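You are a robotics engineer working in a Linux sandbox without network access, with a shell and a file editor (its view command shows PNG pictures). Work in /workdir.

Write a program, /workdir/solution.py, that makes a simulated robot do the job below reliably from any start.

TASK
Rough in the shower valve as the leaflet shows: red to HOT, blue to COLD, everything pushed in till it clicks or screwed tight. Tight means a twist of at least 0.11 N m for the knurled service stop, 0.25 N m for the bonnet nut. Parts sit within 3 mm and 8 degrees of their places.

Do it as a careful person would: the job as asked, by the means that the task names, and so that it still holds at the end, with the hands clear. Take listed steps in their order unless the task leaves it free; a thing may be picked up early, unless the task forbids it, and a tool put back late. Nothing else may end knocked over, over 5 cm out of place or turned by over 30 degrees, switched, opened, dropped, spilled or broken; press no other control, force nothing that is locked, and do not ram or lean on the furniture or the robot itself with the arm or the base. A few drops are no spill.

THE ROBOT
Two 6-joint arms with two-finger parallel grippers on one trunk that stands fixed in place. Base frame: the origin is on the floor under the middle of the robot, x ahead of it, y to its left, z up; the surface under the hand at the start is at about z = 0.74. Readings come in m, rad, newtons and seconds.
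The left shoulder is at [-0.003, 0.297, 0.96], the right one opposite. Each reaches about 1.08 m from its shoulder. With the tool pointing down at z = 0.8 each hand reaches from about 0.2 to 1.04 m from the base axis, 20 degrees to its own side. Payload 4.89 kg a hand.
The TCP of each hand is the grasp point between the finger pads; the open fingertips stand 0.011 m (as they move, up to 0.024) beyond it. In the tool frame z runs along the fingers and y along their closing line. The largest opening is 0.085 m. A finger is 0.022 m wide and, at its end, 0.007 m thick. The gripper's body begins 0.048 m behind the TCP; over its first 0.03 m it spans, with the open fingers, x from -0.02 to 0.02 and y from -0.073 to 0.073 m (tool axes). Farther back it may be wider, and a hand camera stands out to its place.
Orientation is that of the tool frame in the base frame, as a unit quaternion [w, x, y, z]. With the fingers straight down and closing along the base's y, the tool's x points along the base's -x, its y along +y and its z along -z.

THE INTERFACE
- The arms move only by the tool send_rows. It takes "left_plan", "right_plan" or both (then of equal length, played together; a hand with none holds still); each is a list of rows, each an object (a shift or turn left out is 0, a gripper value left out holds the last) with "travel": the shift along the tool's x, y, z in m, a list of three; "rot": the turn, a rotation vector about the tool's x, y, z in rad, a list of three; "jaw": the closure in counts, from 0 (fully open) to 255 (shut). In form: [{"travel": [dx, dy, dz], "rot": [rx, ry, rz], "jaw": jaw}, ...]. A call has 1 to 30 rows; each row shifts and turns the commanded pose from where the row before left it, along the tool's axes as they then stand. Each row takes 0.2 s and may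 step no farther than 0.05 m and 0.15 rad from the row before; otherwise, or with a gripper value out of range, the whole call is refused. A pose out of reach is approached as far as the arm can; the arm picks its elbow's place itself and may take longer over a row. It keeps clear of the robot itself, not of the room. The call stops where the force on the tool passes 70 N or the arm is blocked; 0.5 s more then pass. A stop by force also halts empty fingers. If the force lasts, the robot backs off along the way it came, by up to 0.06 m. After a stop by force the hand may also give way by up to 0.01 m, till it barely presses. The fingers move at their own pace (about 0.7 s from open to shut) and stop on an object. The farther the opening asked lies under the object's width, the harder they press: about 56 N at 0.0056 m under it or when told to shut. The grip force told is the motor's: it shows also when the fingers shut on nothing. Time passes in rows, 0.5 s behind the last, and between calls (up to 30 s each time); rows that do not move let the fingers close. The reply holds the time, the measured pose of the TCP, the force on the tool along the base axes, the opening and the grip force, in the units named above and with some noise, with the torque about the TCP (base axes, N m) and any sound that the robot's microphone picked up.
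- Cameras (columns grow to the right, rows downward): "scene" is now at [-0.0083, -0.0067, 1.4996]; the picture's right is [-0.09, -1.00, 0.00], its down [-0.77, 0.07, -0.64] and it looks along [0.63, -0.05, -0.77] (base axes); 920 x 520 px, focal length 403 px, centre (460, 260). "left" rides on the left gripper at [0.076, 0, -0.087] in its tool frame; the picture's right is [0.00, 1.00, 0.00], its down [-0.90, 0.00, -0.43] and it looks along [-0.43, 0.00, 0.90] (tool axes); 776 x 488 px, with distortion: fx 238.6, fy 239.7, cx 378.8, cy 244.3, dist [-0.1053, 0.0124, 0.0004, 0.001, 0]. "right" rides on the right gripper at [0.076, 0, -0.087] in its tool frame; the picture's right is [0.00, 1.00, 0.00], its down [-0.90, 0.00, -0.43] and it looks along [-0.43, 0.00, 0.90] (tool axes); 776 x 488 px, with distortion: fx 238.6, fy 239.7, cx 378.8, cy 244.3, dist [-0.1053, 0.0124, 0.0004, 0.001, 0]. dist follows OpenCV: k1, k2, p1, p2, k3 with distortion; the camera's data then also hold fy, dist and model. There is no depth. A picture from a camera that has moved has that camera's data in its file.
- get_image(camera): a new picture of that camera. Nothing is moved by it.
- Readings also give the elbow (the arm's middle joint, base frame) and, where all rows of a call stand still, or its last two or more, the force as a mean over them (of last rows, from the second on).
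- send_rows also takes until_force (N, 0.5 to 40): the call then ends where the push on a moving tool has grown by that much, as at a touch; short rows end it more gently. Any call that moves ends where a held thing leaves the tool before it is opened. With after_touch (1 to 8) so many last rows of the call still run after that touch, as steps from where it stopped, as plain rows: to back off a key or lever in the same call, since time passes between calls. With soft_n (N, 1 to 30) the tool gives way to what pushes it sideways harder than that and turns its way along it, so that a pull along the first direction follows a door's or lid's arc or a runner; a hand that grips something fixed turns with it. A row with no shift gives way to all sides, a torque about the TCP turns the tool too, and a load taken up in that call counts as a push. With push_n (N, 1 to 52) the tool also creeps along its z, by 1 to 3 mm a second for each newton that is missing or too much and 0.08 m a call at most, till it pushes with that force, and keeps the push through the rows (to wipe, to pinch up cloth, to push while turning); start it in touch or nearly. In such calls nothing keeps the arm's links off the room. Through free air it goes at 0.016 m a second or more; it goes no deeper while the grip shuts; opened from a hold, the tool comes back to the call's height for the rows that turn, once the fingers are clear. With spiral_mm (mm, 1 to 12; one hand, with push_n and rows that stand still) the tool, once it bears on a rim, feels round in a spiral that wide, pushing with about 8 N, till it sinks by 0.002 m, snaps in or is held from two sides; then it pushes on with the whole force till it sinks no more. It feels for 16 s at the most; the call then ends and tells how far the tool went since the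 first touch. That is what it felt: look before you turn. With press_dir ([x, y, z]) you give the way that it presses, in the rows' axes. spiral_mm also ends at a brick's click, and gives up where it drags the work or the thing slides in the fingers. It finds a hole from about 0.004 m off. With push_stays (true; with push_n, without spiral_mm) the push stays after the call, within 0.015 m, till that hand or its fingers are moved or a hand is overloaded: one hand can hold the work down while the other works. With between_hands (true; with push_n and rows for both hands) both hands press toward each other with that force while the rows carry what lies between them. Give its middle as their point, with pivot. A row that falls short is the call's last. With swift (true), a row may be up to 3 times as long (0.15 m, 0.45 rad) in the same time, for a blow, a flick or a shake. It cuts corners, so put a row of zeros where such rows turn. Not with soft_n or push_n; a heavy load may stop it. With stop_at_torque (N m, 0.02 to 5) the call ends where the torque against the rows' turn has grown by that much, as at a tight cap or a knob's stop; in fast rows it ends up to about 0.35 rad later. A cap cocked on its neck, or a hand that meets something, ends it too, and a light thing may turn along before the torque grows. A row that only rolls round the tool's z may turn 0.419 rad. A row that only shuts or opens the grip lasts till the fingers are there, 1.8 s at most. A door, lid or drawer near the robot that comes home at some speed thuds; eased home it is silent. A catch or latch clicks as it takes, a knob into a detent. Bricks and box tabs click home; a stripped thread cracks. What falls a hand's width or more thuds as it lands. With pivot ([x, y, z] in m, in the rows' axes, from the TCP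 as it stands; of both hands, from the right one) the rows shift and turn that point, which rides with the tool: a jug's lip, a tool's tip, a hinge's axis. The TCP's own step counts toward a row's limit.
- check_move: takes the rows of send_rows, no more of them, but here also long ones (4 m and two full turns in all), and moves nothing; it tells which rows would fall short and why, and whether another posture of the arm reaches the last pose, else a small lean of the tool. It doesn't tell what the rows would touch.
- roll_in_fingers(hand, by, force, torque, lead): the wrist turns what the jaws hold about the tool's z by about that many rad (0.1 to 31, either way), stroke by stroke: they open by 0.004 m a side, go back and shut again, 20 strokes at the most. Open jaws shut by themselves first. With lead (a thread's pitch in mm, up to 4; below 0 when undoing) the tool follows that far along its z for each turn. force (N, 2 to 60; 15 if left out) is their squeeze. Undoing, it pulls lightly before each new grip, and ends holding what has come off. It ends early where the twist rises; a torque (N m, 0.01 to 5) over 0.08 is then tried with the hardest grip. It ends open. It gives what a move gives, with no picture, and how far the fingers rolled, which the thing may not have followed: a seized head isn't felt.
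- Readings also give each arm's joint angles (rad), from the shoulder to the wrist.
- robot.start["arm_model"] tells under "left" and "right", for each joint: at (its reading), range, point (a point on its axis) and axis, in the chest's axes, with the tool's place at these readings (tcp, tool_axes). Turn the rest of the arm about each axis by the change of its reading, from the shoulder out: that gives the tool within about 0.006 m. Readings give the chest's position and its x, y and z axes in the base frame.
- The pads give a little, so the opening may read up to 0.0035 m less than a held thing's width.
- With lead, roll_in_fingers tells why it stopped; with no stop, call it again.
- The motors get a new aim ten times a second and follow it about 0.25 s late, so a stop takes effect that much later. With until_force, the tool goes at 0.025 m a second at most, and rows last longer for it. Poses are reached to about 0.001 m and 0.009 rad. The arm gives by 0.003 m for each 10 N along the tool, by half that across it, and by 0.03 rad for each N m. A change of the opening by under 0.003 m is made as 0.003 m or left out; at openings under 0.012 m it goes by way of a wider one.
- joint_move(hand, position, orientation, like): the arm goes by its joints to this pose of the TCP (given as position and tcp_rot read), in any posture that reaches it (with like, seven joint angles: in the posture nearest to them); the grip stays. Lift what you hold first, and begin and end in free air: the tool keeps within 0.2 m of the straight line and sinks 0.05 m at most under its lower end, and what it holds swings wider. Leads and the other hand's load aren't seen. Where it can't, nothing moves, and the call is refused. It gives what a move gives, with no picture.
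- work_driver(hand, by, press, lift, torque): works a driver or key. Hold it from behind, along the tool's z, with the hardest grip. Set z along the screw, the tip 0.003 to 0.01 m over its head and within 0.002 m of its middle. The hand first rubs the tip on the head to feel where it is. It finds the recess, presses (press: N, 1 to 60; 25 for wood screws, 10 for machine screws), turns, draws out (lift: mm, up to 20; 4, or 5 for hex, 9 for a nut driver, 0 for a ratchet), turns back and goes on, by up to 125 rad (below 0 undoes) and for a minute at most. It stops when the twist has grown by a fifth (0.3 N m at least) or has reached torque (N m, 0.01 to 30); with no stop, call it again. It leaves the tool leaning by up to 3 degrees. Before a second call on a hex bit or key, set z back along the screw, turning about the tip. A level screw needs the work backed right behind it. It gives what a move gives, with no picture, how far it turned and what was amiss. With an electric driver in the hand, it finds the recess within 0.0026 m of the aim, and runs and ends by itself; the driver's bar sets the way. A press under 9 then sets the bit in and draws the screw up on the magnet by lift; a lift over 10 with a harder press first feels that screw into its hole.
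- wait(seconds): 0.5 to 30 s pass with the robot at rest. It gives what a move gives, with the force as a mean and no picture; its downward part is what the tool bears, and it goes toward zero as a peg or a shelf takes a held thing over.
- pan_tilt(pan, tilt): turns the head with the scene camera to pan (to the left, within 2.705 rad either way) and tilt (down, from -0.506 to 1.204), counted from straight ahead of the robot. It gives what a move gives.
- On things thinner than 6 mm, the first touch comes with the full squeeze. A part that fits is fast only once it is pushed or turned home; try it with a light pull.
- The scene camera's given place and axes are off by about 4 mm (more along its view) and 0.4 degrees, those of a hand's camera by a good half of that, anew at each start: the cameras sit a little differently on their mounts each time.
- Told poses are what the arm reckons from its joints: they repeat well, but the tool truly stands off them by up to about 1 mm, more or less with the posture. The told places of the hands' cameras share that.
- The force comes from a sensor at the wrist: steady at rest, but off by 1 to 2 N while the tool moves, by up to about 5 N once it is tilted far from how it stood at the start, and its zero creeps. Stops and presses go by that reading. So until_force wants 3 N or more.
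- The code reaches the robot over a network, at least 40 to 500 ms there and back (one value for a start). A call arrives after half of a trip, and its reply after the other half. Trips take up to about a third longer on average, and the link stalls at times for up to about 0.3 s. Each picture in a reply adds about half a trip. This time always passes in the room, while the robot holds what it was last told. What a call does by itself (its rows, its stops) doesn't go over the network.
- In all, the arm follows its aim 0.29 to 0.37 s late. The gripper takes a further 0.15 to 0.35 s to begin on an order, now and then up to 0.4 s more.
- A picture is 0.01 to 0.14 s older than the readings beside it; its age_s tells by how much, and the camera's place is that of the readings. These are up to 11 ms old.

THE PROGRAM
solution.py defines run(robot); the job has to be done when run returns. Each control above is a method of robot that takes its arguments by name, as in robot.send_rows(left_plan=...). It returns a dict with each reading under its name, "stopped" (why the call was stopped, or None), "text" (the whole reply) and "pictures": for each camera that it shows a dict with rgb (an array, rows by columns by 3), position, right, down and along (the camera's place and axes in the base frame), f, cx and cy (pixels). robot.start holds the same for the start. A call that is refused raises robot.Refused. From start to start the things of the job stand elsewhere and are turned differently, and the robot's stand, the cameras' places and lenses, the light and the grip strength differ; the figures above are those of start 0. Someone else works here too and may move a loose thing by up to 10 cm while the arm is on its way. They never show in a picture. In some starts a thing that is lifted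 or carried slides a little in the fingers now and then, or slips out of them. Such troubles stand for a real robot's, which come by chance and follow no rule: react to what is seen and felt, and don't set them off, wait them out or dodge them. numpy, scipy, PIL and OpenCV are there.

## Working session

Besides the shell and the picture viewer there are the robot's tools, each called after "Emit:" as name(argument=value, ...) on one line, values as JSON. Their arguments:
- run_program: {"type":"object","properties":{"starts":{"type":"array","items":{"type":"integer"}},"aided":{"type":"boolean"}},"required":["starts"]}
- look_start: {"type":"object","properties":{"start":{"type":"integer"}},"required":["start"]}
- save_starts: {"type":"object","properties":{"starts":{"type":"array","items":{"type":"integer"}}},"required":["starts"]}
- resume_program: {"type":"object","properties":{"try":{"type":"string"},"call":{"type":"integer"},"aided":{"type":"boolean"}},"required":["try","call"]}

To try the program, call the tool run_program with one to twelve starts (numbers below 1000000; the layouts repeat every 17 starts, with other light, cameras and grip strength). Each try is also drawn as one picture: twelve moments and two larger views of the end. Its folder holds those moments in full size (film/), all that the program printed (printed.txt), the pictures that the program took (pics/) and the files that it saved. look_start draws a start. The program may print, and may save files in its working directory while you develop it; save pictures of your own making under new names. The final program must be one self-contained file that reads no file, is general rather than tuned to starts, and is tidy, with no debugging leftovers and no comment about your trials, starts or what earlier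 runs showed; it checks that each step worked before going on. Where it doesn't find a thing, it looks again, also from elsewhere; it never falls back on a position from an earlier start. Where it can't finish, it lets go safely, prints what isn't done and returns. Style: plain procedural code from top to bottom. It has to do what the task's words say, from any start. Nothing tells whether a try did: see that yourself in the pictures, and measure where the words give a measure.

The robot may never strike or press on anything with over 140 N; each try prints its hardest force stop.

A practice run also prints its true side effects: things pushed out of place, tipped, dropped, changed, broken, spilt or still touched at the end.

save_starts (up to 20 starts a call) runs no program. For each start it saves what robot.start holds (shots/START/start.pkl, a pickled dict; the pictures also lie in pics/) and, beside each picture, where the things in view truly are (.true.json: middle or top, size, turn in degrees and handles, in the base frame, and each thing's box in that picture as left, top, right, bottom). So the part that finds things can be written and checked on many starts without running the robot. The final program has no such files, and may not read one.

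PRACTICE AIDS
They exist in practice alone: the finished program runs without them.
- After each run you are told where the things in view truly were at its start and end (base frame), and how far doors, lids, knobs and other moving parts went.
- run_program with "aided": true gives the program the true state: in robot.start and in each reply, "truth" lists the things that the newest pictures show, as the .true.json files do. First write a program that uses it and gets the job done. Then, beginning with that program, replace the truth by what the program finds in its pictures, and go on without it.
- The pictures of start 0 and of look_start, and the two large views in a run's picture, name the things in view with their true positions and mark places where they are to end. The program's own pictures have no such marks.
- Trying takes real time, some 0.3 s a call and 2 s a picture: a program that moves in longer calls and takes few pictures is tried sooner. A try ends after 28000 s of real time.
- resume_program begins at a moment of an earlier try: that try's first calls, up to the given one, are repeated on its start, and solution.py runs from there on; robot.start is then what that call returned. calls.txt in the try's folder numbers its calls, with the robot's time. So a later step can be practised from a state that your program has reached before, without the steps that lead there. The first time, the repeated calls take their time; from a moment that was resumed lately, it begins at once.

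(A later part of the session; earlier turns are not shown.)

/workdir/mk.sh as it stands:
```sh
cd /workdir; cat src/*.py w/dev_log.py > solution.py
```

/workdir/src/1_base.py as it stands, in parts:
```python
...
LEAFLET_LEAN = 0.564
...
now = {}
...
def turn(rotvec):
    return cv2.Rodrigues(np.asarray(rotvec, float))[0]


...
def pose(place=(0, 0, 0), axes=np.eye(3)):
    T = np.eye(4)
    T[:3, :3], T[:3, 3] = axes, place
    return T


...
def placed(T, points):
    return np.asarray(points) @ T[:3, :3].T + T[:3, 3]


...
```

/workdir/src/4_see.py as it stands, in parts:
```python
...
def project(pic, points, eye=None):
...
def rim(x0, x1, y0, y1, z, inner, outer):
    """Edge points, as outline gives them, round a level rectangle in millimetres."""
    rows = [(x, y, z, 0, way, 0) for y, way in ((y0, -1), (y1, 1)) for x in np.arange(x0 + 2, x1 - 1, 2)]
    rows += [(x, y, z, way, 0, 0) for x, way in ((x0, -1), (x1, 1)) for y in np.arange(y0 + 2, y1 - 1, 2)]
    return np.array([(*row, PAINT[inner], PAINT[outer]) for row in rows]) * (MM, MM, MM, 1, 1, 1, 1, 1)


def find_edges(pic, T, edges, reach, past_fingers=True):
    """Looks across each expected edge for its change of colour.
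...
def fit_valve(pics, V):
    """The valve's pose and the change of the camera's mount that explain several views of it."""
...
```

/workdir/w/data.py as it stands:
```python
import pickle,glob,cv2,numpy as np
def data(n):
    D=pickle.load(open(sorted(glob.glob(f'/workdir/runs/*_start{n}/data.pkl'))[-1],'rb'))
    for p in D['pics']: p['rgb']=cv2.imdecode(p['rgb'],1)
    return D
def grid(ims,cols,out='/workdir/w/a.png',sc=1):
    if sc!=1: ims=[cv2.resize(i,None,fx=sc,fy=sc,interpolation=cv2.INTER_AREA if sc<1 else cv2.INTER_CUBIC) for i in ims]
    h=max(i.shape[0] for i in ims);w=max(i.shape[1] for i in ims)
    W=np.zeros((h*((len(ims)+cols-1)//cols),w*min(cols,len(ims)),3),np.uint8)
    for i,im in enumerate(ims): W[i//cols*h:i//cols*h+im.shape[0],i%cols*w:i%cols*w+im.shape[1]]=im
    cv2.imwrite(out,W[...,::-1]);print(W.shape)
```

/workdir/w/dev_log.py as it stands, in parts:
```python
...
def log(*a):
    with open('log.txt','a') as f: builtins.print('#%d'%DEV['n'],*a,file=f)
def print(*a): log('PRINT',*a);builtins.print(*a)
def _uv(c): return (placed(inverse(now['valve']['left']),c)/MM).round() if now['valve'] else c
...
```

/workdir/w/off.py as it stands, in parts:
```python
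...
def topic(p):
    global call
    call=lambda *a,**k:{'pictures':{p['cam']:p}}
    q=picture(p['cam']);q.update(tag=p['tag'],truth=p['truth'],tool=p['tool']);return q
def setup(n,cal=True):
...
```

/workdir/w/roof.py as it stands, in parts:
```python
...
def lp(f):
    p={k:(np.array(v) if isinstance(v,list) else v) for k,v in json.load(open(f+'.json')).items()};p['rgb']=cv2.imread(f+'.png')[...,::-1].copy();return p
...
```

View /workdir/w/a.png

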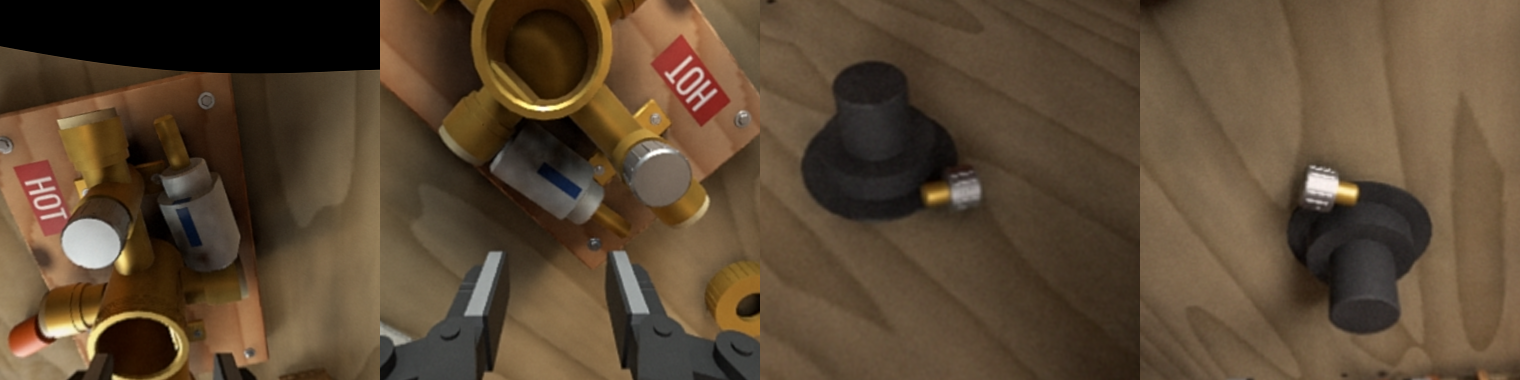

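```bash
cd /workdir && sed -i "s/^def print(\*a): log('PRINT',\*a);builtins.print(\*a)/def print(*a):\n    log('PRINT',*a)\n    if a[0].startswith(('The valve','Stopped')): builtins.print(*a)/" w/dev_log.py && sh mk.sh && python -c "import solution" && cd w && (timeout 550 python t10.py 17 19 21 23 25 27 29 31 > o1 &  timeout 550 python t10.py 18 20 22 24 26 28 30 32 > o2; wait; cat o1 o2); cp -r ../src src_021
```

```text
17 sto l 2.1 w21 31/60| 45
19 sto l 1.2 w28 0/0 RELAY| gua l 0.0 w37 0/0 ASIDE| plu l 0.2 w23 15/15 ASIDE| 59
21 sto l 0.9 w28 0/0 RELAY| cap l 0.8 w24 10/10| gua l 0.1 w37 15/15 ASIDE| 55
23 gua l 1.0 w37 30/30| 51
25 40
27 sto l 0.7 w11 0/0 RELAY| nut l 0.7 w53 30/30| tai l 1.8 w15 10/10| plu l 0.0 w23 0/0 ASIDE| riser HIGH0 riser NOPRESS 57
29 sto l 0.2 w21 15/15 RELAY| gua l 0.6 w37 30/30| 61
31 cap l 0.0 w24 0/0 ASIDE| 46
18 47
20 sto l 1.7 w21 30/60| sto l 0.6 w21 30/30 RELAY| plu l 1.1 w23 18/16| 50
22 sto l 0.7 w11 0/0 RELAY| gua l 1.2 w37 45/45| 52
24 gua l 0.0 w37 0/0 ASIDE| tai l 1.0 w15 0/0| cap l 0.0 w24 0/0 ASIDE| 59
26 plu l 1.1 w39 0/0 ASIDE| gua l 1.5 w37 45/45| 43
28 plu l 0.0 w23 0/0 ASIDE| gua l 1.2 w37 45/45| 43
30 plu l 0.0 w23 0/0 ASIDE| gua l 0.8 w37 30/30| 50
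32 sto l 0.6 w11 0/0 RELAY| rin l 1.1 w23 30/30| 53
```

Emit:
run_program(starts=[34,35,36,37,38,39,40,41,42,43,44,45], aided=true)

```text
start 34: the program ran to its end; ended at 1706 s after 509 calls; force stops 0; side effects: none; picture: runs/021_start34/film.png
truly, at the start (base frame, m): valve cartridge middle [0.81, -0.219, 0.78], turned -3.0 degrees; red supply tail middle [0.709, 0.124, 0.748], turned 157.0 degrees; red test cap middle [0.756, 0.225, 0.752], turned 102.0 degrees; knurled service stop middle [0.379, -0.323, 0.751], turned -46.0 degrees; blue supply tail middle [0.538, -0.214, 0.748], turned -77.0 degrees; blue test cap middle [0.396, -0.219, 0.752], turned -21.0 degrees; knurled service stop middle [0.502, -0.314, 0.751], turned 16.0 degrees; copper riser middle [0.576, -0.4, 0.748], turned 45.0 degrees; blanking plug middle [0.413, -0.119, 0.752], turned -111.0 degrees; bonnet nut middle [0.631, 0.062, 0.748], turned -56.0 degrees; limit ring middle [0.487, -0.089, 0.748], turned -177.0 degrees; plaster guard middle [0.909, -0.064, 0.768], turned 120.0 degrees; drilled block middle [0.598, -0.3, 0.75], turned -135.0 degrees; leaflet middle [0.86, -0.393, 0.873], turned -139.0 degrees
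truly, at the end (base frame, m): valve cartridge middle [0.667, -0.087, 0.82], turned -134.0 degrees; red supply tail middle [0.767, 0.01, 0.782], turned 135.0 degrees; red test cap middle [0.801, 0.045, 0.782], turned 135.0 degrees; knurled service stop middle [0.711, -0.046, 0.809], turned 60.0 degrees; blue supply tail middle [0.57, -0.187, 0.782], turned -45.0 degrees; blue test cap middle [0.535, -0.222, 0.782], turned -45.0 degrees; knurled service stop middle [0.626, -0.131, 0.809], turned 141.0 degrees; copper riser middle [0.737, -0.157, 0.782], turned 45.0 degrees; blanking plug middle [0.626, -0.046, 0.782], turned -135.0 degrees; limit ring middle [0.669, -0.088, 0.842], turned 168.0 degrees; plaster guard middle [0.668, -0.088, 0.839], turned 120.0 degrees; drilled block middle [0.598, -0.3, 0.75], turned -135.0 degrees
The valve is roughed in.

start 35: the program ran to its end; ended at 1399 s after 447 calls; force stops 0; side effects: none; picture: runs/021_start35/film.png
truly, at the start (base frame, m): valve cartridge middle [0.56, -0.169, 0.78], turned -30.0 degrees; red supply tail middle [0.77, 0.118, 0.748], turned 164.0 degrees; red test cap middle [0.818, 0.245, 0.752], turned 154.0 degrees; knurled service stop middle [0.888, 0.0, 0.751], turned -13.0 degrees; blue supply tail middle [0.478, -0.074, 0.748], turned -36.0 degrees; blue test cap middle [0.423, -0.193, 0.752], turned -46.0 degrees; knurled service stop middle [0.48, -0.227, 0.751], turned 141.0 degrees; copper riser middle [0.659, -0.392, 0.748], turned 70.0 degrees; blanking plug middle [0.546, -0.001, 0.752], turned -108.0 degrees; bonnet nut middle [0.81, 0.037, 0.748], turned -66.0 degrees; limit ring middle [0.827, -0.124, 0.748], turned 17.0 degrees; plaster guard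 middle [0.933, 0.123, 0.768], turned -126.0 degrees; drilled block middle [0.633, -0.265, 0.75], turned -135.0 degrees
truly, at the end (base frame, m): red supply tail middle [0.802, 0.045, 0.782], turned 135.0 degrees; red test cap middle [0.837, 0.08, 0.782], turned 135.0 degrees; knurled service stop middle [0.746, -0.011, 0.809], turned 136.0 degrees; blue supply tail middle [0.605, -0.151, 0.782], turned -45.0 degrees; blue test cap middle [0.57, -0.186, 0.782], turned -45.0 degrees; knurled service stop middle [0.661, -0.095, 0.809], turned 42.0 degrees; copper riser middle [0.772, -0.121, 0.782], turned 45.0 degrees; blanking plug middle [0.661, -0.01, 0.782], turned -135.0 degrees; plaster guard middle [0.704, -0.053, 0.839], turned -141.0 degrees; drilled block middle [0.633, -0.265, 0.75], turned -135.0 degrees
The valve is roughed in.

start 36: the program ran to its end; ended at 1356 s after 462 calls; force stops 0; side effects: none; picture: runs/021_start36/film.png
truly, at the start (base frame, m): valve cartridge middle [0.768, -0.201, 0.78], turned 36.0 degrees; red supply tail middle [0.706, 0.104, 0.748], turned 163.0 degrees; red test cap middle [0.797, 0.275, 0.752], turned 112.0 degrees; knurled service stop middle [0.76, -0.118, 0.751], turned -112.0 degrees; blue supply tail middle [0.522, -0.212, 0.748], turned -25.0 degrees; blue test cap middle [0.534, -0.101, 0.752], turned -51.0 degrees; knurled service stop middle [0.704, -0.304, 0.751], turned -81.0 degrees; copper riser middle [0.433, -0.294, 0.748], turned 69.0 degrees; blanking plug middle [0.583, -0.143, 0.752], turned -147.0 degrees; bonnet nut middle [0.563, 0.002, 0.748], turned -70.0 degrees; limit ring middle [0.787, 0.166, 0.748], turned -8.0 degrees; plaster guard middle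 [0.862, 0.074, 0.768], turned 176.0 degrees; drilled block middle [0.633, -0.265, 0.75], turned -135.0 degrees
truly, at the end (base frame, m): red supply tail middle [0.802, 0.046, 0.782], turned 135.0 degrees; red test cap middle [0.837, 0.08, 0.782], turned 135.0 degrees; knurled service stop middle [0.746, -0.01, 0.809], turned 135.0 degrees; blue supply tail middle [0.605, -0.151, 0.782], turned -45.0 degrees; blue test cap middle [0.57, -0.186, 0.782], turned -45.0 degrees; knurled service stop middle [0.661, -0.095, 0.809], turned -165.0 degrees; copper riser middle [0.772, -0.121, 0.782], turned -135.0 degrees; blanking plug middle [0.661, -0.01, 0.782], turned -135.0 degrees; plaster guard middle [0.704, -0.053, 0.839], turned -175.0 degrees; drilled block middle [0.633, -0.265, 0.75], turned -135.0 degrees
The valve is roughed in.

start 37: the program ran to its end; ended at 1293 s after 434 calls; force stops 0; side effects: none; picture: runs/021_start37/film.png
truly, at the start (base frame, m): valve cartridge middle [0.576, 0.461, 0.78], turned -163.0 degrees; red supply tail middle [0.477, 0.575, 0.748], turned 178.0 degrees; red test cap middle [0.36, 0.742, 0.752], turned 155.0 degrees; knurled service stop middle [0.542, 0.311, 0.751], turned 50.0 degrees; blue supply tail middle [0.454, 0.17, 0.748], turned 23.0 degrees; blue test cap middle [0.383, 0.073, 0.752], turned 3.0 degrees; knurled service stop middle [0.315, 0.347, 0.751], turned -48.0 degrees; copper riser middle [0.655, 0.124, 0.748], turned 130.0 degrees; blanking plug middle [0.282, 0.265, 0.752], turned -68.0 degrees; bonnet nut middle [0.292, 0.553, 0.748], turned -113.0 degrees; limit ring middle [0.33, 0.433, 0.748], turned 0.0 degrees; plaster guard middle [0.518, 0.715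, 0.768], turned 37.0 degrees; leaflet middle [0.757, 0.492, 0.873], turned -103.0 degrees; drilled block middle [0.535, 0.21, 0.75], turned -90.0 degrees
truly, at the end (base frame, m): red supply tail middle [0.435, 0.549, 0.782], turned 180.0 degrees; red test cap middle [0.435, 0.598, 0.782], turned -180.0 degrees; knurled service stop middle [0.435, 0.35, 0.809], turned -26.0 degrees; blue supply tail middle [0.435, 0.271, 0.782], turned 0.0 degrees; blue test cap middle [0.435, 0.222, 0.782], turned 0.0 degrees; knurled service stop middle [0.435, 0.47, 0.809], turned 30.0 degrees; copper riser middle [0.532, 0.41, 0.782], turned 90.0 degrees; blanking plug middle [0.374, 0.41, 0.782], turned -90.0 degrees; plaster guard middle [0.435, 0.41, 0.839], turned 7.0 degrees; louver slat middle [0.361, 1.017, 0.772], turned -90.0 degrees; louver slat middle [0.407, 1.017, 0.772], turned -90.0 degrees
The valve is roughed in.

start 38: the program ran to its end; ended at 1172 s after 417 calls; force stops 0; side effects: none; picture: runs/021_start38/film.png
truly, at the start (base frame, m): valve cartridge middle [0.92, 0.056, 0.78], turned -16.0 degrees; red supply tail middle [0.881, 0.187, 0.748], turned 129.0 degrees; red test cap middle [0.798, 0.112, 0.752], turned 155.0 degrees; knurled service stop middle [0.61, -0.109, 0.751], turned -57.0 degrees; blue supply tail middle [0.534, -0.122, 0.748], turned -43.0 degrees; blue test cap middle [0.498, -0.096, 0.752], turned -67.0 degrees; knurled service stop middle [0.628, -0.013, 0.751], turned 39.0 degrees; copper riser middle [0.493, -0.244, 0.748], turned 21.0 degrees; blanking plug middle [0.546, -0.027, 0.752], turned -136.0 degrees; bonnet nut middle [0.576, 0.029, 0.748], turned -42.0 degrees; limit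 ring middle [0.845, -0.153, 0.748], turned -161.0 degrees; plaster guard middle [0.674, 0.08, 0.768], turned -80.0 degrees; drilled block middle [0.668, -0.23, 0.75], turned -135.0 degrees; leaflet middle [0.992, -0.248, 0.873], turned -135.0 degrees
truly, at the end (base frame, m): red supply tail middle [0.837, 0.081, 0.782], turned 135.0 degrees; red test cap middle [0.872, 0.116, 0.782], turned 135.0 degrees; knurled service stop middle [0.697, -0.06, 0.809], turned -164.0 degrees; blue supply tail middle [0.64, -0.116, 0.782], turned -45.0 degrees; blue test cap middle [0.606, -0.151, 0.782], turned -45.0 degrees; knurled service stop middle [0.781, 0.025, 0.809], turned 151.0 degrees; copper riser middle [0.807, -0.086, 0.782], turned 45.0 degrees; blanking plug middle [0.696, 0.025, 0.782], turned -135.0 degrees; plaster guard middle [0.739, -0.018, 0.839], turned -94.0 degrees
The valve is roughed in.

start 39: the program ran to its end; ended at 1304 s after 449 calls; force stops 0; side effects: none; picture: runs/021_start39/film.png
truly, at the start (base frame, m): valve cartridge middle [0.789, -0.275, 0.78], turned 64.0 degrees; red supply tail middle [0.881, 0.134, 0.748], turned 153.0 degrees; red test cap middle [0.802, 0.09, 0.752], turned 138.0 degrees; knurled service stop middle [0.632, -0.162, 0.751], turned -139.0 degrees; blue supply tail middle [0.551, -0.275, 0.748], turned -52.0 degrees; blue test cap middle [0.568, -0.149, 0.752], turned -25.0 degrees; knurled service stop middle [0.865, -0.135, 0.751], turned 116.0 degrees; copper riser middle [0.717, -0.438, 0.748], turned 14.0 degrees; blanking plug middle [0.615, -0.057, 0.752], turned -129.0 degrees; bonnet nut middle [0.717, 0.083, 0.748], turned 114.0 degrees; limit ring middle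 [0.609, -0.286, 0.748], turned 125.0 degrees; plaster guard middle [1.057, 0.137, 0.768], turned 169.0 degrees; drilled block middle [0.668, -0.3, 0.75], turned -135.0 degrees
truly, at the end (base frame, m): red supply tail middle [0.837, 0.01, 0.782], turned 135.0 degrees; red test cap middle [0.872, 0.045, 0.782], turned 135.0 degrees; knurled service stop middle [0.697, -0.131, 0.809], turned -165.0 degrees; blue supply tail middle [0.641, -0.187, 0.782], turned -45.0 degrees; blue test cap middle [0.606, -0.221, 0.782], turned -45.0 degrees; knurled service stop middle [0.781, -0.046, 0.809], turned 135.0 degrees; copper riser middle [0.807, -0.157, 0.782], turned 45.0 degrees; blanking plug middle [0.696, -0.046, 0.782], turned -135.0 degrees; plaster guard middle [0.739, -0.088, 0.839], turned 153.0 degrees; drilled block middle [0.668, -0.3, 0.75], turned -135.0 degrees
The valve is roughed in.

start 40: the program ran to its end; ended at 1114 s after 381 calls; force stops 0; side effects: none; picture: runs/021_start40/film.png
truly, at the start (base frame, m): valve cartridge middle [0.653, 0.066, 0.78], turned -70.0 degrees; red supply tail middle [0.727, 0.147, 0.748], turned 143.0 degrees; red test cap middle [0.823, 0.16, 0.752], turned 150.0 degrees; knurled service stop middle [0.587, -0.185, 0.751], turned -72.0 degrees; blue supply tail middle [0.588, -0.081, 0.748], turned -18.0 degrees; blue test cap middle [0.433, -0.129, 0.752], turned -18.0 degrees; knurled service stop middle [0.5, -0.231, 0.751], turned 126.0 degrees; copper riser middle [0.595, -0.265, 0.748], turned 47.0 degrees; blanking plug middle [0.569, 0.012, 0.752], turned -143.0 degrees; bonnet nut middle [0.78, -0.141, 0.748], turned -153.0 degrees; limit ring middle [0.914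, -0.099, 0.748], turned 114.0 degrees; plaster guard middle [1.032, 0.076, 0.768], turned 152.0 degrees; drilled block middle [0.668, -0.23, 0.75], turned -135.0 degrees; leaflet middle [0.915, -0.31, 0.873], turned -140.0 degrees
truly, at the end (base frame, m): red supply tail middle [0.837, 0.081, 0.782], turned 135.0 degrees; red test cap middle [0.872, 0.116, 0.782], turned 135.0 degrees; knurled service stop middle [0.697, -0.06, 0.809], turned -165.0 degrees; blue supply tail middle [0.641, -0.116, 0.782], turned -45.0 degrees; blue test cap middle [0.606, -0.151, 0.782], turned -45.0 degrees; knurled service stop middle [0.781, 0.025, 0.809], turned 135.0 degrees; copper riser middle [0.807, -0.086, 0.782], turned 45.0 degrees; blanking plug middle [0.696, 0.026, 0.782], turned -135.0 degrees; plaster guard middle [0.739, -0.018, 0.839], turned 138.0 degrees
The valve is roughed in.

start 41: the program ran to its end; ended at 1302 s after 422 calls; force stops 1, the hardest at 70 N; side effects: none; picture: runs/021_start41/film.png
truly, at the start (base frame, m): valve cartridge middle [0.683, 0.289, 0.78], turned 131.0 degrees; red supply tail middle [0.715, 0.228, 0.748], turned 148.0 degrees; red test cap middle [0.834, 0.378, 0.752], turned 166.0 degrees; knurled service stop middle [0.59, -0.014, 0.751], turned 125.0 degrees; blue supply tail middle [0.486, -0.024, 0.748], turned -36.0 degrees; blue test cap middle [0.549, -0.036, 0.752], turned -62.0 degrees; knurled service stop middle [0.658, -0.184, 0.751], turned 156.0 degrees; copper riser middle [0.576, -0.249, 0.748], turned 72.0 degrees; blanking plug middle [0.535, 0.077, 0.752], turned -129.0 degrees; bonnet nut middle [0.6, 0.189, 0.748], turned -27.0 degrees; limit ring middle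 [0.866, 0.107, 0.748], turned -95.0 degrees; plaster guard middle [0.831, 0.201, 0.768], turned -23.0 degrees; drilled block middle [0.633, -0.124, 0.75], turned -135.0 degrees
truly, at the end (base frame, m): red supply tail middle [0.802, 0.187, 0.782], turned 135.0 degrees; red test cap middle [0.837, 0.222, 0.782], turned 135.0 degrees; knurled service stop middle [0.746, 0.131, 0.809], turned 150.0 degrees; blue supply tail middle [0.605, -0.01, 0.782], turned -45.0 degrees; blue test cap middle [0.57, -0.045, 0.782], turned -45.0 degrees; knurled service stop middle [0.661, 0.046, 0.809], turned -150.0 degrees; copper riser middle [0.772, 0.02, 0.782], turned 45.0 degrees; blanking plug middle [0.661, 0.131, 0.782], turned -135.0 degrees; plaster guard middle [0.704, 0.089, 0.839], turned -57.0 degrees
The valve is roughed in.

start 42: the program ran to its end; ended at 1088 s after 379 calls; force stops 0; side effects: none; picture: runs/021_start42/film.png
truly, at the start (base frame, m): valve cartridge middle [0.879, 0.41, 0.78], turned 77.0 degrees; red supply tail middle [0.856, 0.299, 0.748], turned 108.0 degrees; red test cap middle [0.725, 0.394, 0.752], turned 96.0 degrees; knurled service stop middle [0.576, 0.206, 0.751], turned -123.0 degrees; blue supply tail middle [0.435, 0.019, 0.748], turned -45.0 degrees; blue test cap middle [0.368, 0.021, 0.752], turned -22.0 degrees; knurled service stop middle [0.541, 0.039, 0.751], turned 21.0 degrees; copper riser middle [0.517, -0.195, 0.748], turned 76.0 degrees; blanking plug middle [0.523, 0.148, 0.752], turned -135.0 degrees; bonnet nut middle [0.767, 0.059, 0.748], turned -123.0 degrees; limit ring middle [0.7, 0.032, 0.748], turned -167.0 degrees; plaster guard middle [0.976, 0.158, 0.768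], turned 21.0 degrees; drilled block middle [0.598, -0.088, 0.75], turned -135.0 degrees; leaflet middle [0.82, -0.123, 0.873], turned -134.0 degrees
truly, at the end (base frame, m): red supply tail middle [0.767, 0.222, 0.782], turned 135.0 degrees; red test cap middle [0.801, 0.257, 0.782], turned 135.0 degrees; knurled service stop middle [0.711, 0.166, 0.809], turned 152.0 degrees; blue supply tail middle [0.57, 0.025, 0.782], turned -45.0 degrees; blue test cap middle [0.535, -0.009, 0.782], turned -45.0 degrees; knurled service stop middle [0.626, 0.081, 0.809], turned 165.0 degrees; copper riser middle [0.737, 0.056, 0.782], turned 45.0 degrees; blanking plug middle [0.625, 0.167, 0.782], turned -135.0 degrees; plaster guard middle [0.668, 0.124, 0.839], turned 21.0 degrees
The valve is roughed in.

start 43: the program ran to its end; ended at 1086 s after 394 calls; force stops 0; side effects: none; picture: runs/021_start43/film.png
truly, at the start (base frame, m): valve cartridge middle [0.9, 0.362, 0.78], turned -102.0 degrees; red supply tail middle [0.748, 0.15, 0.748], turned 124.0 degrees; red test cap middle [0.887, 0.217, 0.752], turned 139.0 degrees; knurled service stop middle [0.734, -0.157, 0.751], turned 169.0 degrees; blue supply tail middle [0.503, -0.15, 0.748], turned -65.0 degrees; blue test cap middle [0.483, -0.063, 0.752], turned -43.0 degrees; knurled service stop middle [0.435, -0.23, 0.751], turned -68.0 degrees; copper riser middle [0.572, -0.288, 0.748], turned 47.0 degrees; blanking plug middle [0.631, -0.105, 0.752], turned -168.0 degrees; bonnet nut middle [0.888, 0.048, 0.748], turned -16.0 degrees; limit ring middle [0.604, -0.173, 0.748], turned -77.0 degrees; plaster guard middle [1.065, 0.094, 0.768], turned -88.0 degrees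; drilled block middle [0.668, -0.23, 0.75], turned -135.0 degrees; leaflet middle [0.883, -0.272, 0.873], turned -134.0 degrees
truly, at the end (base frame, m): red supply tail middle [0.837, 0.081, 0.782], turned 135.0 degrees; red test cap middle [0.872, 0.116, 0.782], turned 135.0 degrees; knurled service stop middle [0.697, -0.06, 0.809], turned -165.0 degrees; blue supply tail middle [0.641, -0.116, 0.782], turned -45.0 degrees; blue test cap middle [0.606, -0.151, 0.782], turned -45.0 degrees; knurled service stop middle [0.781, 0.025, 0.809], turned 150.0 degrees; copper riser middle [0.807, -0.086, 0.782], turned 45.0 degrees; blanking plug middle [0.696, 0.025, 0.782], turned -135.0 degrees; plaster guard middle [0.739, -0.018, 0.839], turned -103.0 degrees
The valve is roughed in.

start 44: the program ran to its end; ended at 1345 s after 435 calls; force stops 0; side effects: none; picture: runs/021_start44/film.png
truly, at the start (base frame, m): valve cartridge middle [0.617, 0.002, 0.78], turned 99.0 degrees; red supply tail middle [0.938, 0.03, 0.748], turned 155.0 degrees; red test cap middle [0.809, 0.092, 0.752], turned 145.0 degrees; knurled service stop middle [0.542, -0.057, 0.751], turned -60.0 degrees; blue supply tail middle [0.542, -0.141, 0.748], turned -51.0 degrees; blue test cap middle [0.451, -0.178, 0.752], turned -59.0 degrees; knurled service stop middle [0.618, -0.08, 0.751], turned 84.0 degrees; copper riser middle [0.745, -0.395, 0.748], turned 64.0 degrees; blanking plug middle [0.595, -0.235, 0.752], turned -165.0 degrees; bonnet nut middle [1.042, 0.173, 0.748], turned -104.0 degrees; limit ring middle [0.61, -0.155, 0.748], turned 79.0 degrees; plaster guard middle [0.906, 0.245, 0.768], turned -159.0 degrees; drilled block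 middle [0.668, -0.301, 0.75], turned -135.0 degrees
truly, at the end (base frame, m): red supply tail middle [0.837, 0.01, 0.782], turned 135.0 degrees; red test cap middle [0.872, 0.045, 0.782], turned 135.0 degrees; knurled service stop middle [0.697, -0.131, 0.809], turned -163.0 degrees; blue supply tail middle [0.64, -0.187, 0.782], turned -45.0 degrees; blue test cap middle [0.606, -0.222, 0.782], turned -45.0 degrees; knurled service stop middle [0.781, -0.046, 0.809], turned 122.0 degrees; copper riser middle [0.807, -0.157, 0.782], turned 45.0 degrees; blanking plug middle [0.696, -0.046, 0.783], turned -135.0 degrees; plaster guard middle [0.739, -0.088, 0.839], turned 171.0 degrees; drilled block middle [0.668, -0.301, 0.75], turned -135.0 degrees
The valve is roughed in.

start 45: the program ran to its end; ended at 1320 s after 451 calls; force stops 0; side effects: none; picture: runs/021_start45/film.png
truly, at the start (base frame, m): valve cartridge middle [0.937, 0.279, 0.78], turned 57.0 degrees; red supply tail middle [0.774, 0.088, 0.748], turned 156.0 degrees; red test cap middle [0.917, 0.215, 0.752], turned 161.0 degrees; knurled service stop middle [0.717, -0.452, 0.751], turned -132.0 degrees; blue supply tail middle [0.549, -0.062, 0.748], turned -50.0 degrees; blue test cap middle [0.474, -0.185, 0.752], turned -26.0 degrees; knurled service stop middle [0.638, 0.014, 0.751], turned -21.0 degrees; copper riser middle [0.562, -0.292, 0.748], turned 21.0 degrees; blanking plug middle [0.639, -0.149, 0.752], turned -143.0 degrees; bonnet nut middle [0.937, -0.065, 0.748], turned 79.0 degrees; limit ring middle [0.841, 0.139, 0.748], turned 73.0 degrees; plaster guard middle [1.05, 0.095, 0.768], turned 114.0 degrees; drilled block middle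 [0.704, -0.265, 0.75], turned -135.0 degrees; leaflet middle [1.018, -0.292, 0.873], turned -131.0 degrees
truly, at the end (base frame, m): red supply tail middle [0.873, 0.045, 0.782], turned 135.0 degrees; red test cap middle [0.908, 0.08, 0.782], turned 135.0 degrees; knurled service stop middle [0.817, -0.011, 0.809], turned -148.0 degrees; blue supply tail middle [0.676, -0.151, 0.782], turned -45.0 degrees; blue test cap middle [0.641, -0.186, 0.782], turned -45.0 degrees; knurled service stop middle [0.732, -0.095, 0.809], turned -164.0 degrees; copper riser middle [0.843, -0.121, 0.782], turned 45.0 degrees; blanking plug middle [0.732, -0.01, 0.782], turned -135.0 degrees; plaster guard middle [0.774, -0.053, 0.839], turned 99.0 degrees
The valve is roughed in.
```

```bash
cd /workdir; cat > w/odd.sh <<'E'
#!/bin/sh
grep "PRINT\|MOVED\|stopped in\|Traceback\|thud\|crack\|margin 12\|search " "$@" | grep -v "changed by as much\|roughed in\|sank and bears" | sed 's/runs.[0-9]*_start//;s/.log.txt:/ /;s/\.\( \|]\)/\1/g;s/  */ /g;s/service //;s/supply //;s/; the commanded.*//' | cut -c1-150
E
cat > w/seg.sh <<'E'
#!/bin/sh
grep -v "changed by as much" runs/$1/log.txt | awk -v a=$2 -v b=$3 '{n=substr($1,2)+0; if(n>=a&&n<=b)print}' | sed 's/\.\( \|]\)/\1/g;s/  */ /g' | cut -c1-190
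E
sh w/odd.sh runs/021*/log.txt;  grep -h "push \|press_end" runs/021*/log.txt | awk '$2=="press_end"{printf "P%s ",$3} $2=="push"&&($3>33||$5>1||$5<-1)&&$3>9{printf "%s/%s ",$3,$5}'
```

```text
35 #70 search valve cartridge True
35 #82 search red tail True
35 #93 PRINT stop at COLD: the fingers missed it
35 #174 search valve cartridge True
35 #282 search red tail True
36 #107 PRINT stop at HOT: the fingers met something on their way down
36 #405 MOVED copper riser [-362 22 8] -> [-361 -31 8] 90 69.0
36 #408 MOVED copper riser [-361 -31 8] -> [-367 -63 8] 90 -111.0
36 #414 search copper riser True
37 #5 MOVED louver slat [0.3 1 0.8] -> [0.4 1 0.8] 0 -90.0
37 #5 MOVED louver slat [0.4 1 0.8] -> [0.4 1 0.8] 0 -90.0
37 #84 search blue tail True
37 #299 search blue tail True
38 #243 MOVED red tail [245 44 8] -> [288 36 8] 90 129.0
38 #245 MOVED red tail [288 36 8] -> [305 30 8] 90 129.0
39 #76 search stop at HOT True
39 #135 search stop at HOT True
41 #169 send_rows stops so far: 1, the hardest at 70 N | stopped in row 3 (right hand): the force on the tool passed its limit at 70 N (the readings a
44 #50 measure_leaflet [ 84 -116 -0] margin 12 err [-20.2 -5.4] 7.0
44 #372 MOVED leaflet [ 101 -208 133] -> [ 112 -247 133] 0 -130.0
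45 #16 MOVED red tail [100 101 8] -> [143 111 8] 90 156.0
45 #21 MOVED red tail [142 110 8] -> [172 110 8] 90 156.0
45 #72 search stop at HOT True
45 #83 search red tail True
45 #124 search stop at HOT True
45 #279 search red tail True
P0.1 P0.0 48/-0.7 55/-0.4 P-0.4 P0.2 P0.5 P0.4 46/-0.7 51/0.3 P0.3 P0.7 35/-0.5 P0.7 P0.9 48/-0.2 52/0.4 P0.4 P1.4 33/-1.3 P0.0 P0.0 50/-1.4 53/-0.2 P-0.2 P0.2 P0.5 P0.3 50/-0.5 48/0.1 P0.1 P0.6 P0.6 P0.5 49/-0.4 52/-0.0 P-0.0 P0.6 P0.7 P0.5 48/-0.6 49/0.4 P0.4 P1.1 15/1.4 P0.6 P0.4 48/-0.1 47/0.4 P0.4 P1.0 12/1.1 P0.5 P0.5 46/-1.1 54/0.4 P0.4 P0.9 P0.6 P0.6 48/-0.0 48/0.9 P0.9 P1.3 P0.4 P0.4 47/-1.4 49/0.0 P0.0 P1.0 P0.5 P0.4 47/-0.4 47/0.8 P0.8 P0.8 35/0.1 
```

```bash
cd /workdir && sh w/seg.sh 021_start41 140 176; grep -h "^#169" runs/021_start41/log.txt | cut -c150-; echo; sh w/seg.sh 021_start45 0 48 | grep -v spot_leaf; echo; sh w/seg.sh 021_start36 92 124; echo; sh w/seg.sh 021_start35 82 100;  sh w/seg.sh 021_start44 0 50 | grep leaf;  sh w/seg.sh 021_start44 365 392; grep -h survey runs/021*/log.txt
```

```text
#152 push 48 gap -0.1 F [-1.6 0.8 4.5]
#157 shows_at valve cartridge 0.67 [ 0.1 -2.1 0.4] 0 -135.0
#169 send_rows stops so far: 1, the hardest at 70 N | stopped in row 3 (right hand): the force on the tool passed its limit at 70 N (the readings are from after the stop); the commanded pose
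#169 push 47 gap 0.4 F [ 0.4 -1.8 3.6]
#170 send_rows stops so far: 1, the hardest at 70 N
#170 press_end 0.4
#170 do_step DONE valve cartridge 646 cpu 64
#171 send_rows stops so far: 1, the hardest at 70 N
#172 look_closely bonnet nut 0.99 [ -3 144 9] 1.0 err [-0 0 0.1]
#172 pick_up right home cost 0.0 lean 0/0 w 53.5+13
#173 send_rows stops so far: 1, the hardest at 70 N
#174 send_rows stops so far: 1, the hardest at 70 N
#176 send_rows stops so far: 1, the hardest at 70 N
 are from after the stop); the commanded pose is now the measured one


#5 spot_valve 0.61 [782 -48] 42
#8 spot_valve 0.71 [774.6 -54.7] 45
#16 MOVED red supply tail [100 101 8] -> [143 111 8] 90 156.0
#16 spot_valve 0.71 [776 -53.3] 45
#16 fit_valve [774.1 -53 739.7] [-1.3 -1.4 -5 ] 0.82
#21 MOVED red supply tail [142 110 8] -> [172 110 8] 90 156.0
#27 spot_valve 0.62 [773.2 -53.3] 45
#27 fit_valve [774 -53 740.3] [ 0.9 0.8 -0.3] 0.82

#100 look_closely service stop at HOT 0.98 [-200 -190 10] 0.0 err [ 0.5 0 -1.1]
#100 pick_up right home cost 1.3 lean 45/45 w 21.1+13
#105 let go at [ 0.6 0.9 -44.4] w 34.6
#107 PRINT service stop at HOT: the fingers met something on their way down
#109 look_closely service stop at HOT 0.99 [-201 -190 10] 0.0 err [ 0.3 -0.2 -1.1]
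#109 pick_up right home cost 1.4 lean 30/60 w 21.1+13
#121 measure_held mid [-0.9 0.1 -0 ] rot -1.8 0.49 true [-0.6 -0.2 -0.8] 1

#82 measure_anyhow red supply tail at [171 75 8] 0.88 0.95 [169 73 8] 90 true [169 73 8] 90
#82 search red supply tail True
#82 survey [0.91, 0.96, 1.0, 0.98, 0.94, 1.0, 0.79, 0.74, 0.94, 0.96, 0.97, 0.94]
#85 look_closely service stop at COLD 0.9 [-280 37 11] 0.0 err [ 0.2 0.3 -0.1]
#85 pick_up right home cost 1.2 lean 45/45 w 21.1+13
#91 let go at [ 0.1 -0.9 0.4] w 0.0
#93 PRINT service stop at COLD: the fingers missed it
#97 look_closely service stop at COLD 0.97 [-207 81 11] 0.0 err [ 0.2 0.3 -0.1]
#97 pick_up right home cost 1.4 lean 45/45 w 21.1+13
#8 spot_leaflet 0.88 [ 880.5 -111.5] 50
#8 spot_leaflet 0.21 [ 843.3 -145 ] 46
#50 measure_leaflet [ 84 -116 -0] margin 12 err [-20.2 -5.4] 7.0
#372 MOVED leaflet [ 101 -208 133] -> [ 112 -247 133] 0 -130.0
#378 measure_leaflet [ 101 -153 -0] margin 2 err [-3.1 -0.9] 0.1
#381 look_closely copper riser 0.99 [-213 -221 8] 0.0 err [-0 -0.6 -0.3]
#381 pick_up right home cost 0.0 lean 0/0 w 15.3+13
#168 survey [0.87, 0.83, 0.65, 0.96, 0.93, 0.65, 0.67, 0.95, 0.94, 0.87, 0.95, 0.97]
#82 survey [0.91, 0.96, 1.0, 0.98, 0.94, 1.0, 0.79, 0.74, 0.94, 0.96, 0.97, 0.94]
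#50 survey [0.94, 0.91, 0.76, 0.96, 0.84, 0.83, 0.88, 0.95, 0.92, 0.95, 0.98, 0.9]
#84 survey [0.85, 0.92, 0.74, 1.0, 0.79, 0.69, 1.0, 0.95, 0.96, 0.95, 0.99, 0.95]
#51 survey [0.78, 0.82, 0.79, 0.98, 0.97, 0.96, 0.86, 0.83, 0.93, 0.94, 0.96, 0.7]
#76 survey [0.96, 1.0, 0.72, 0.89, 0.91, 0.63, 0.87, 0.92, 0.92, 0.99, 0.94, 0.99]
#51 survey [0.95, 0.91, 0.81, 0.94, 0.92, 0.92, 0.86, 0.93, 0.93, 0.94, 0.98, 1.0]
#51 survey [0.96, 0.73, 0.75, 0.94, 0.86, 0.81, 0.7, 0.72, 0.94, 0.98, 0.99, 0.8]
#51 survey [0.86, 0.89, 0.82, 1.0, 0.95, 0.67, 0.82, 0.96, 0.87, 0.97, 0.98, 0.95]
#49 survey [0.92, 0.85, 0.89, 0.96, 0.8, 0.94, 0.83, 0.8, 0.95, 0.76, 0.96, 1.0]
#50 survey [0.81, 0.79, 0.7, 0.93, 0.78, 0.65, 0.87, 0.74, 0.86, 0.86, 0.97, 1.0]
#83 survey [0.92, 1.0, 0.85, 0.94, 0.9, 1.0, 0.89, 0.96, 0.94, 0.96, 0.97, 0.99]
```

```bash
cd /workdir && sed -n 158,171p runs/021_start41/calls.txt | tr '\n' ';'; sh w/seg.sh 021_start34 0 170 | grep "search\|anyhow"; cd w; cat > t24.py <<'E'
from off import *
import off,json
from roof import lp
def runpics(run,n,a,b):
    out=[]
    for k in sorted(glob.glob('../runs/%s_start%d/pics/*t.png'%(run,n)))[a:b]:
        p=lp(k[:-4]);p.update(cam=k[:-4].split('_')[-1],tag=k[-13:],truth=0,tool=0);out.append(topic(p))
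    return out
def calib(run,n):
    D,_=setup(17+n%17);V=D['V'];P=runpics(run,n,0,21);P=[p for p in P if '000_' not in p['tag']]
    for h,q in (('left',P[1:5]),('right',P[5:9])):
        now['valve'][h],now['mount'][h],s=fit_valve(q,V)
    return D,P
if __name__=='__main__':
    D,P=calib('021',44);Lt=D['L']@pose((0,0.096,0));ims=[]
    e=rim(-210, 210, -80, 0, 0, "print", "bench");e=e[e[:,4]>=0];leaning = pose(axes=turn(-math.atan(1 / LEAFLET_LEAN) * X))
    for p in P[9:17]:
        im=p['rgb'].astype(np.uint8).copy();pts,pix,_,c=find_edges(p,Lt@leaning,e,3);print(p['tag'],len(pts),c)
        for x,y in project(p,placed(Lt@leaning,e[:,:3])).clip(-9,999).astype(int): cv2.circle(im,(x,y),1,(255,0,0))
        for x,y in pix.astype(int): cv2.circle(im,(x,y),1,(0,255,0))
        ims.append(im)
    grid(ims,4,sc=0.5)
E
python t24.py
```

```text
158 622.1 s send_rows;159 626.8 s send_rows;160 631.8 s send_rows;161 633.3 s send_rows;162 634.8 s send_rows;163 636.3 s send_rows;164 637.6 s send_rows;165 638.9 s send_rows;166 640.4 s send_rows;167 641.5 s send_rows;168 642.6 s send_rows;169 643.9 s send_rows;170 645.8 s send_rows;171 648.7 s send_rows;040_right.png 2 16
044_right.png 116 120
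048_right.png 51 51
052_right.png 130 138
056_right.png 181 287
060_right.png 208 211
063_right.png 103 104
067_right.png 87 87
(488, 1552, 3)
```

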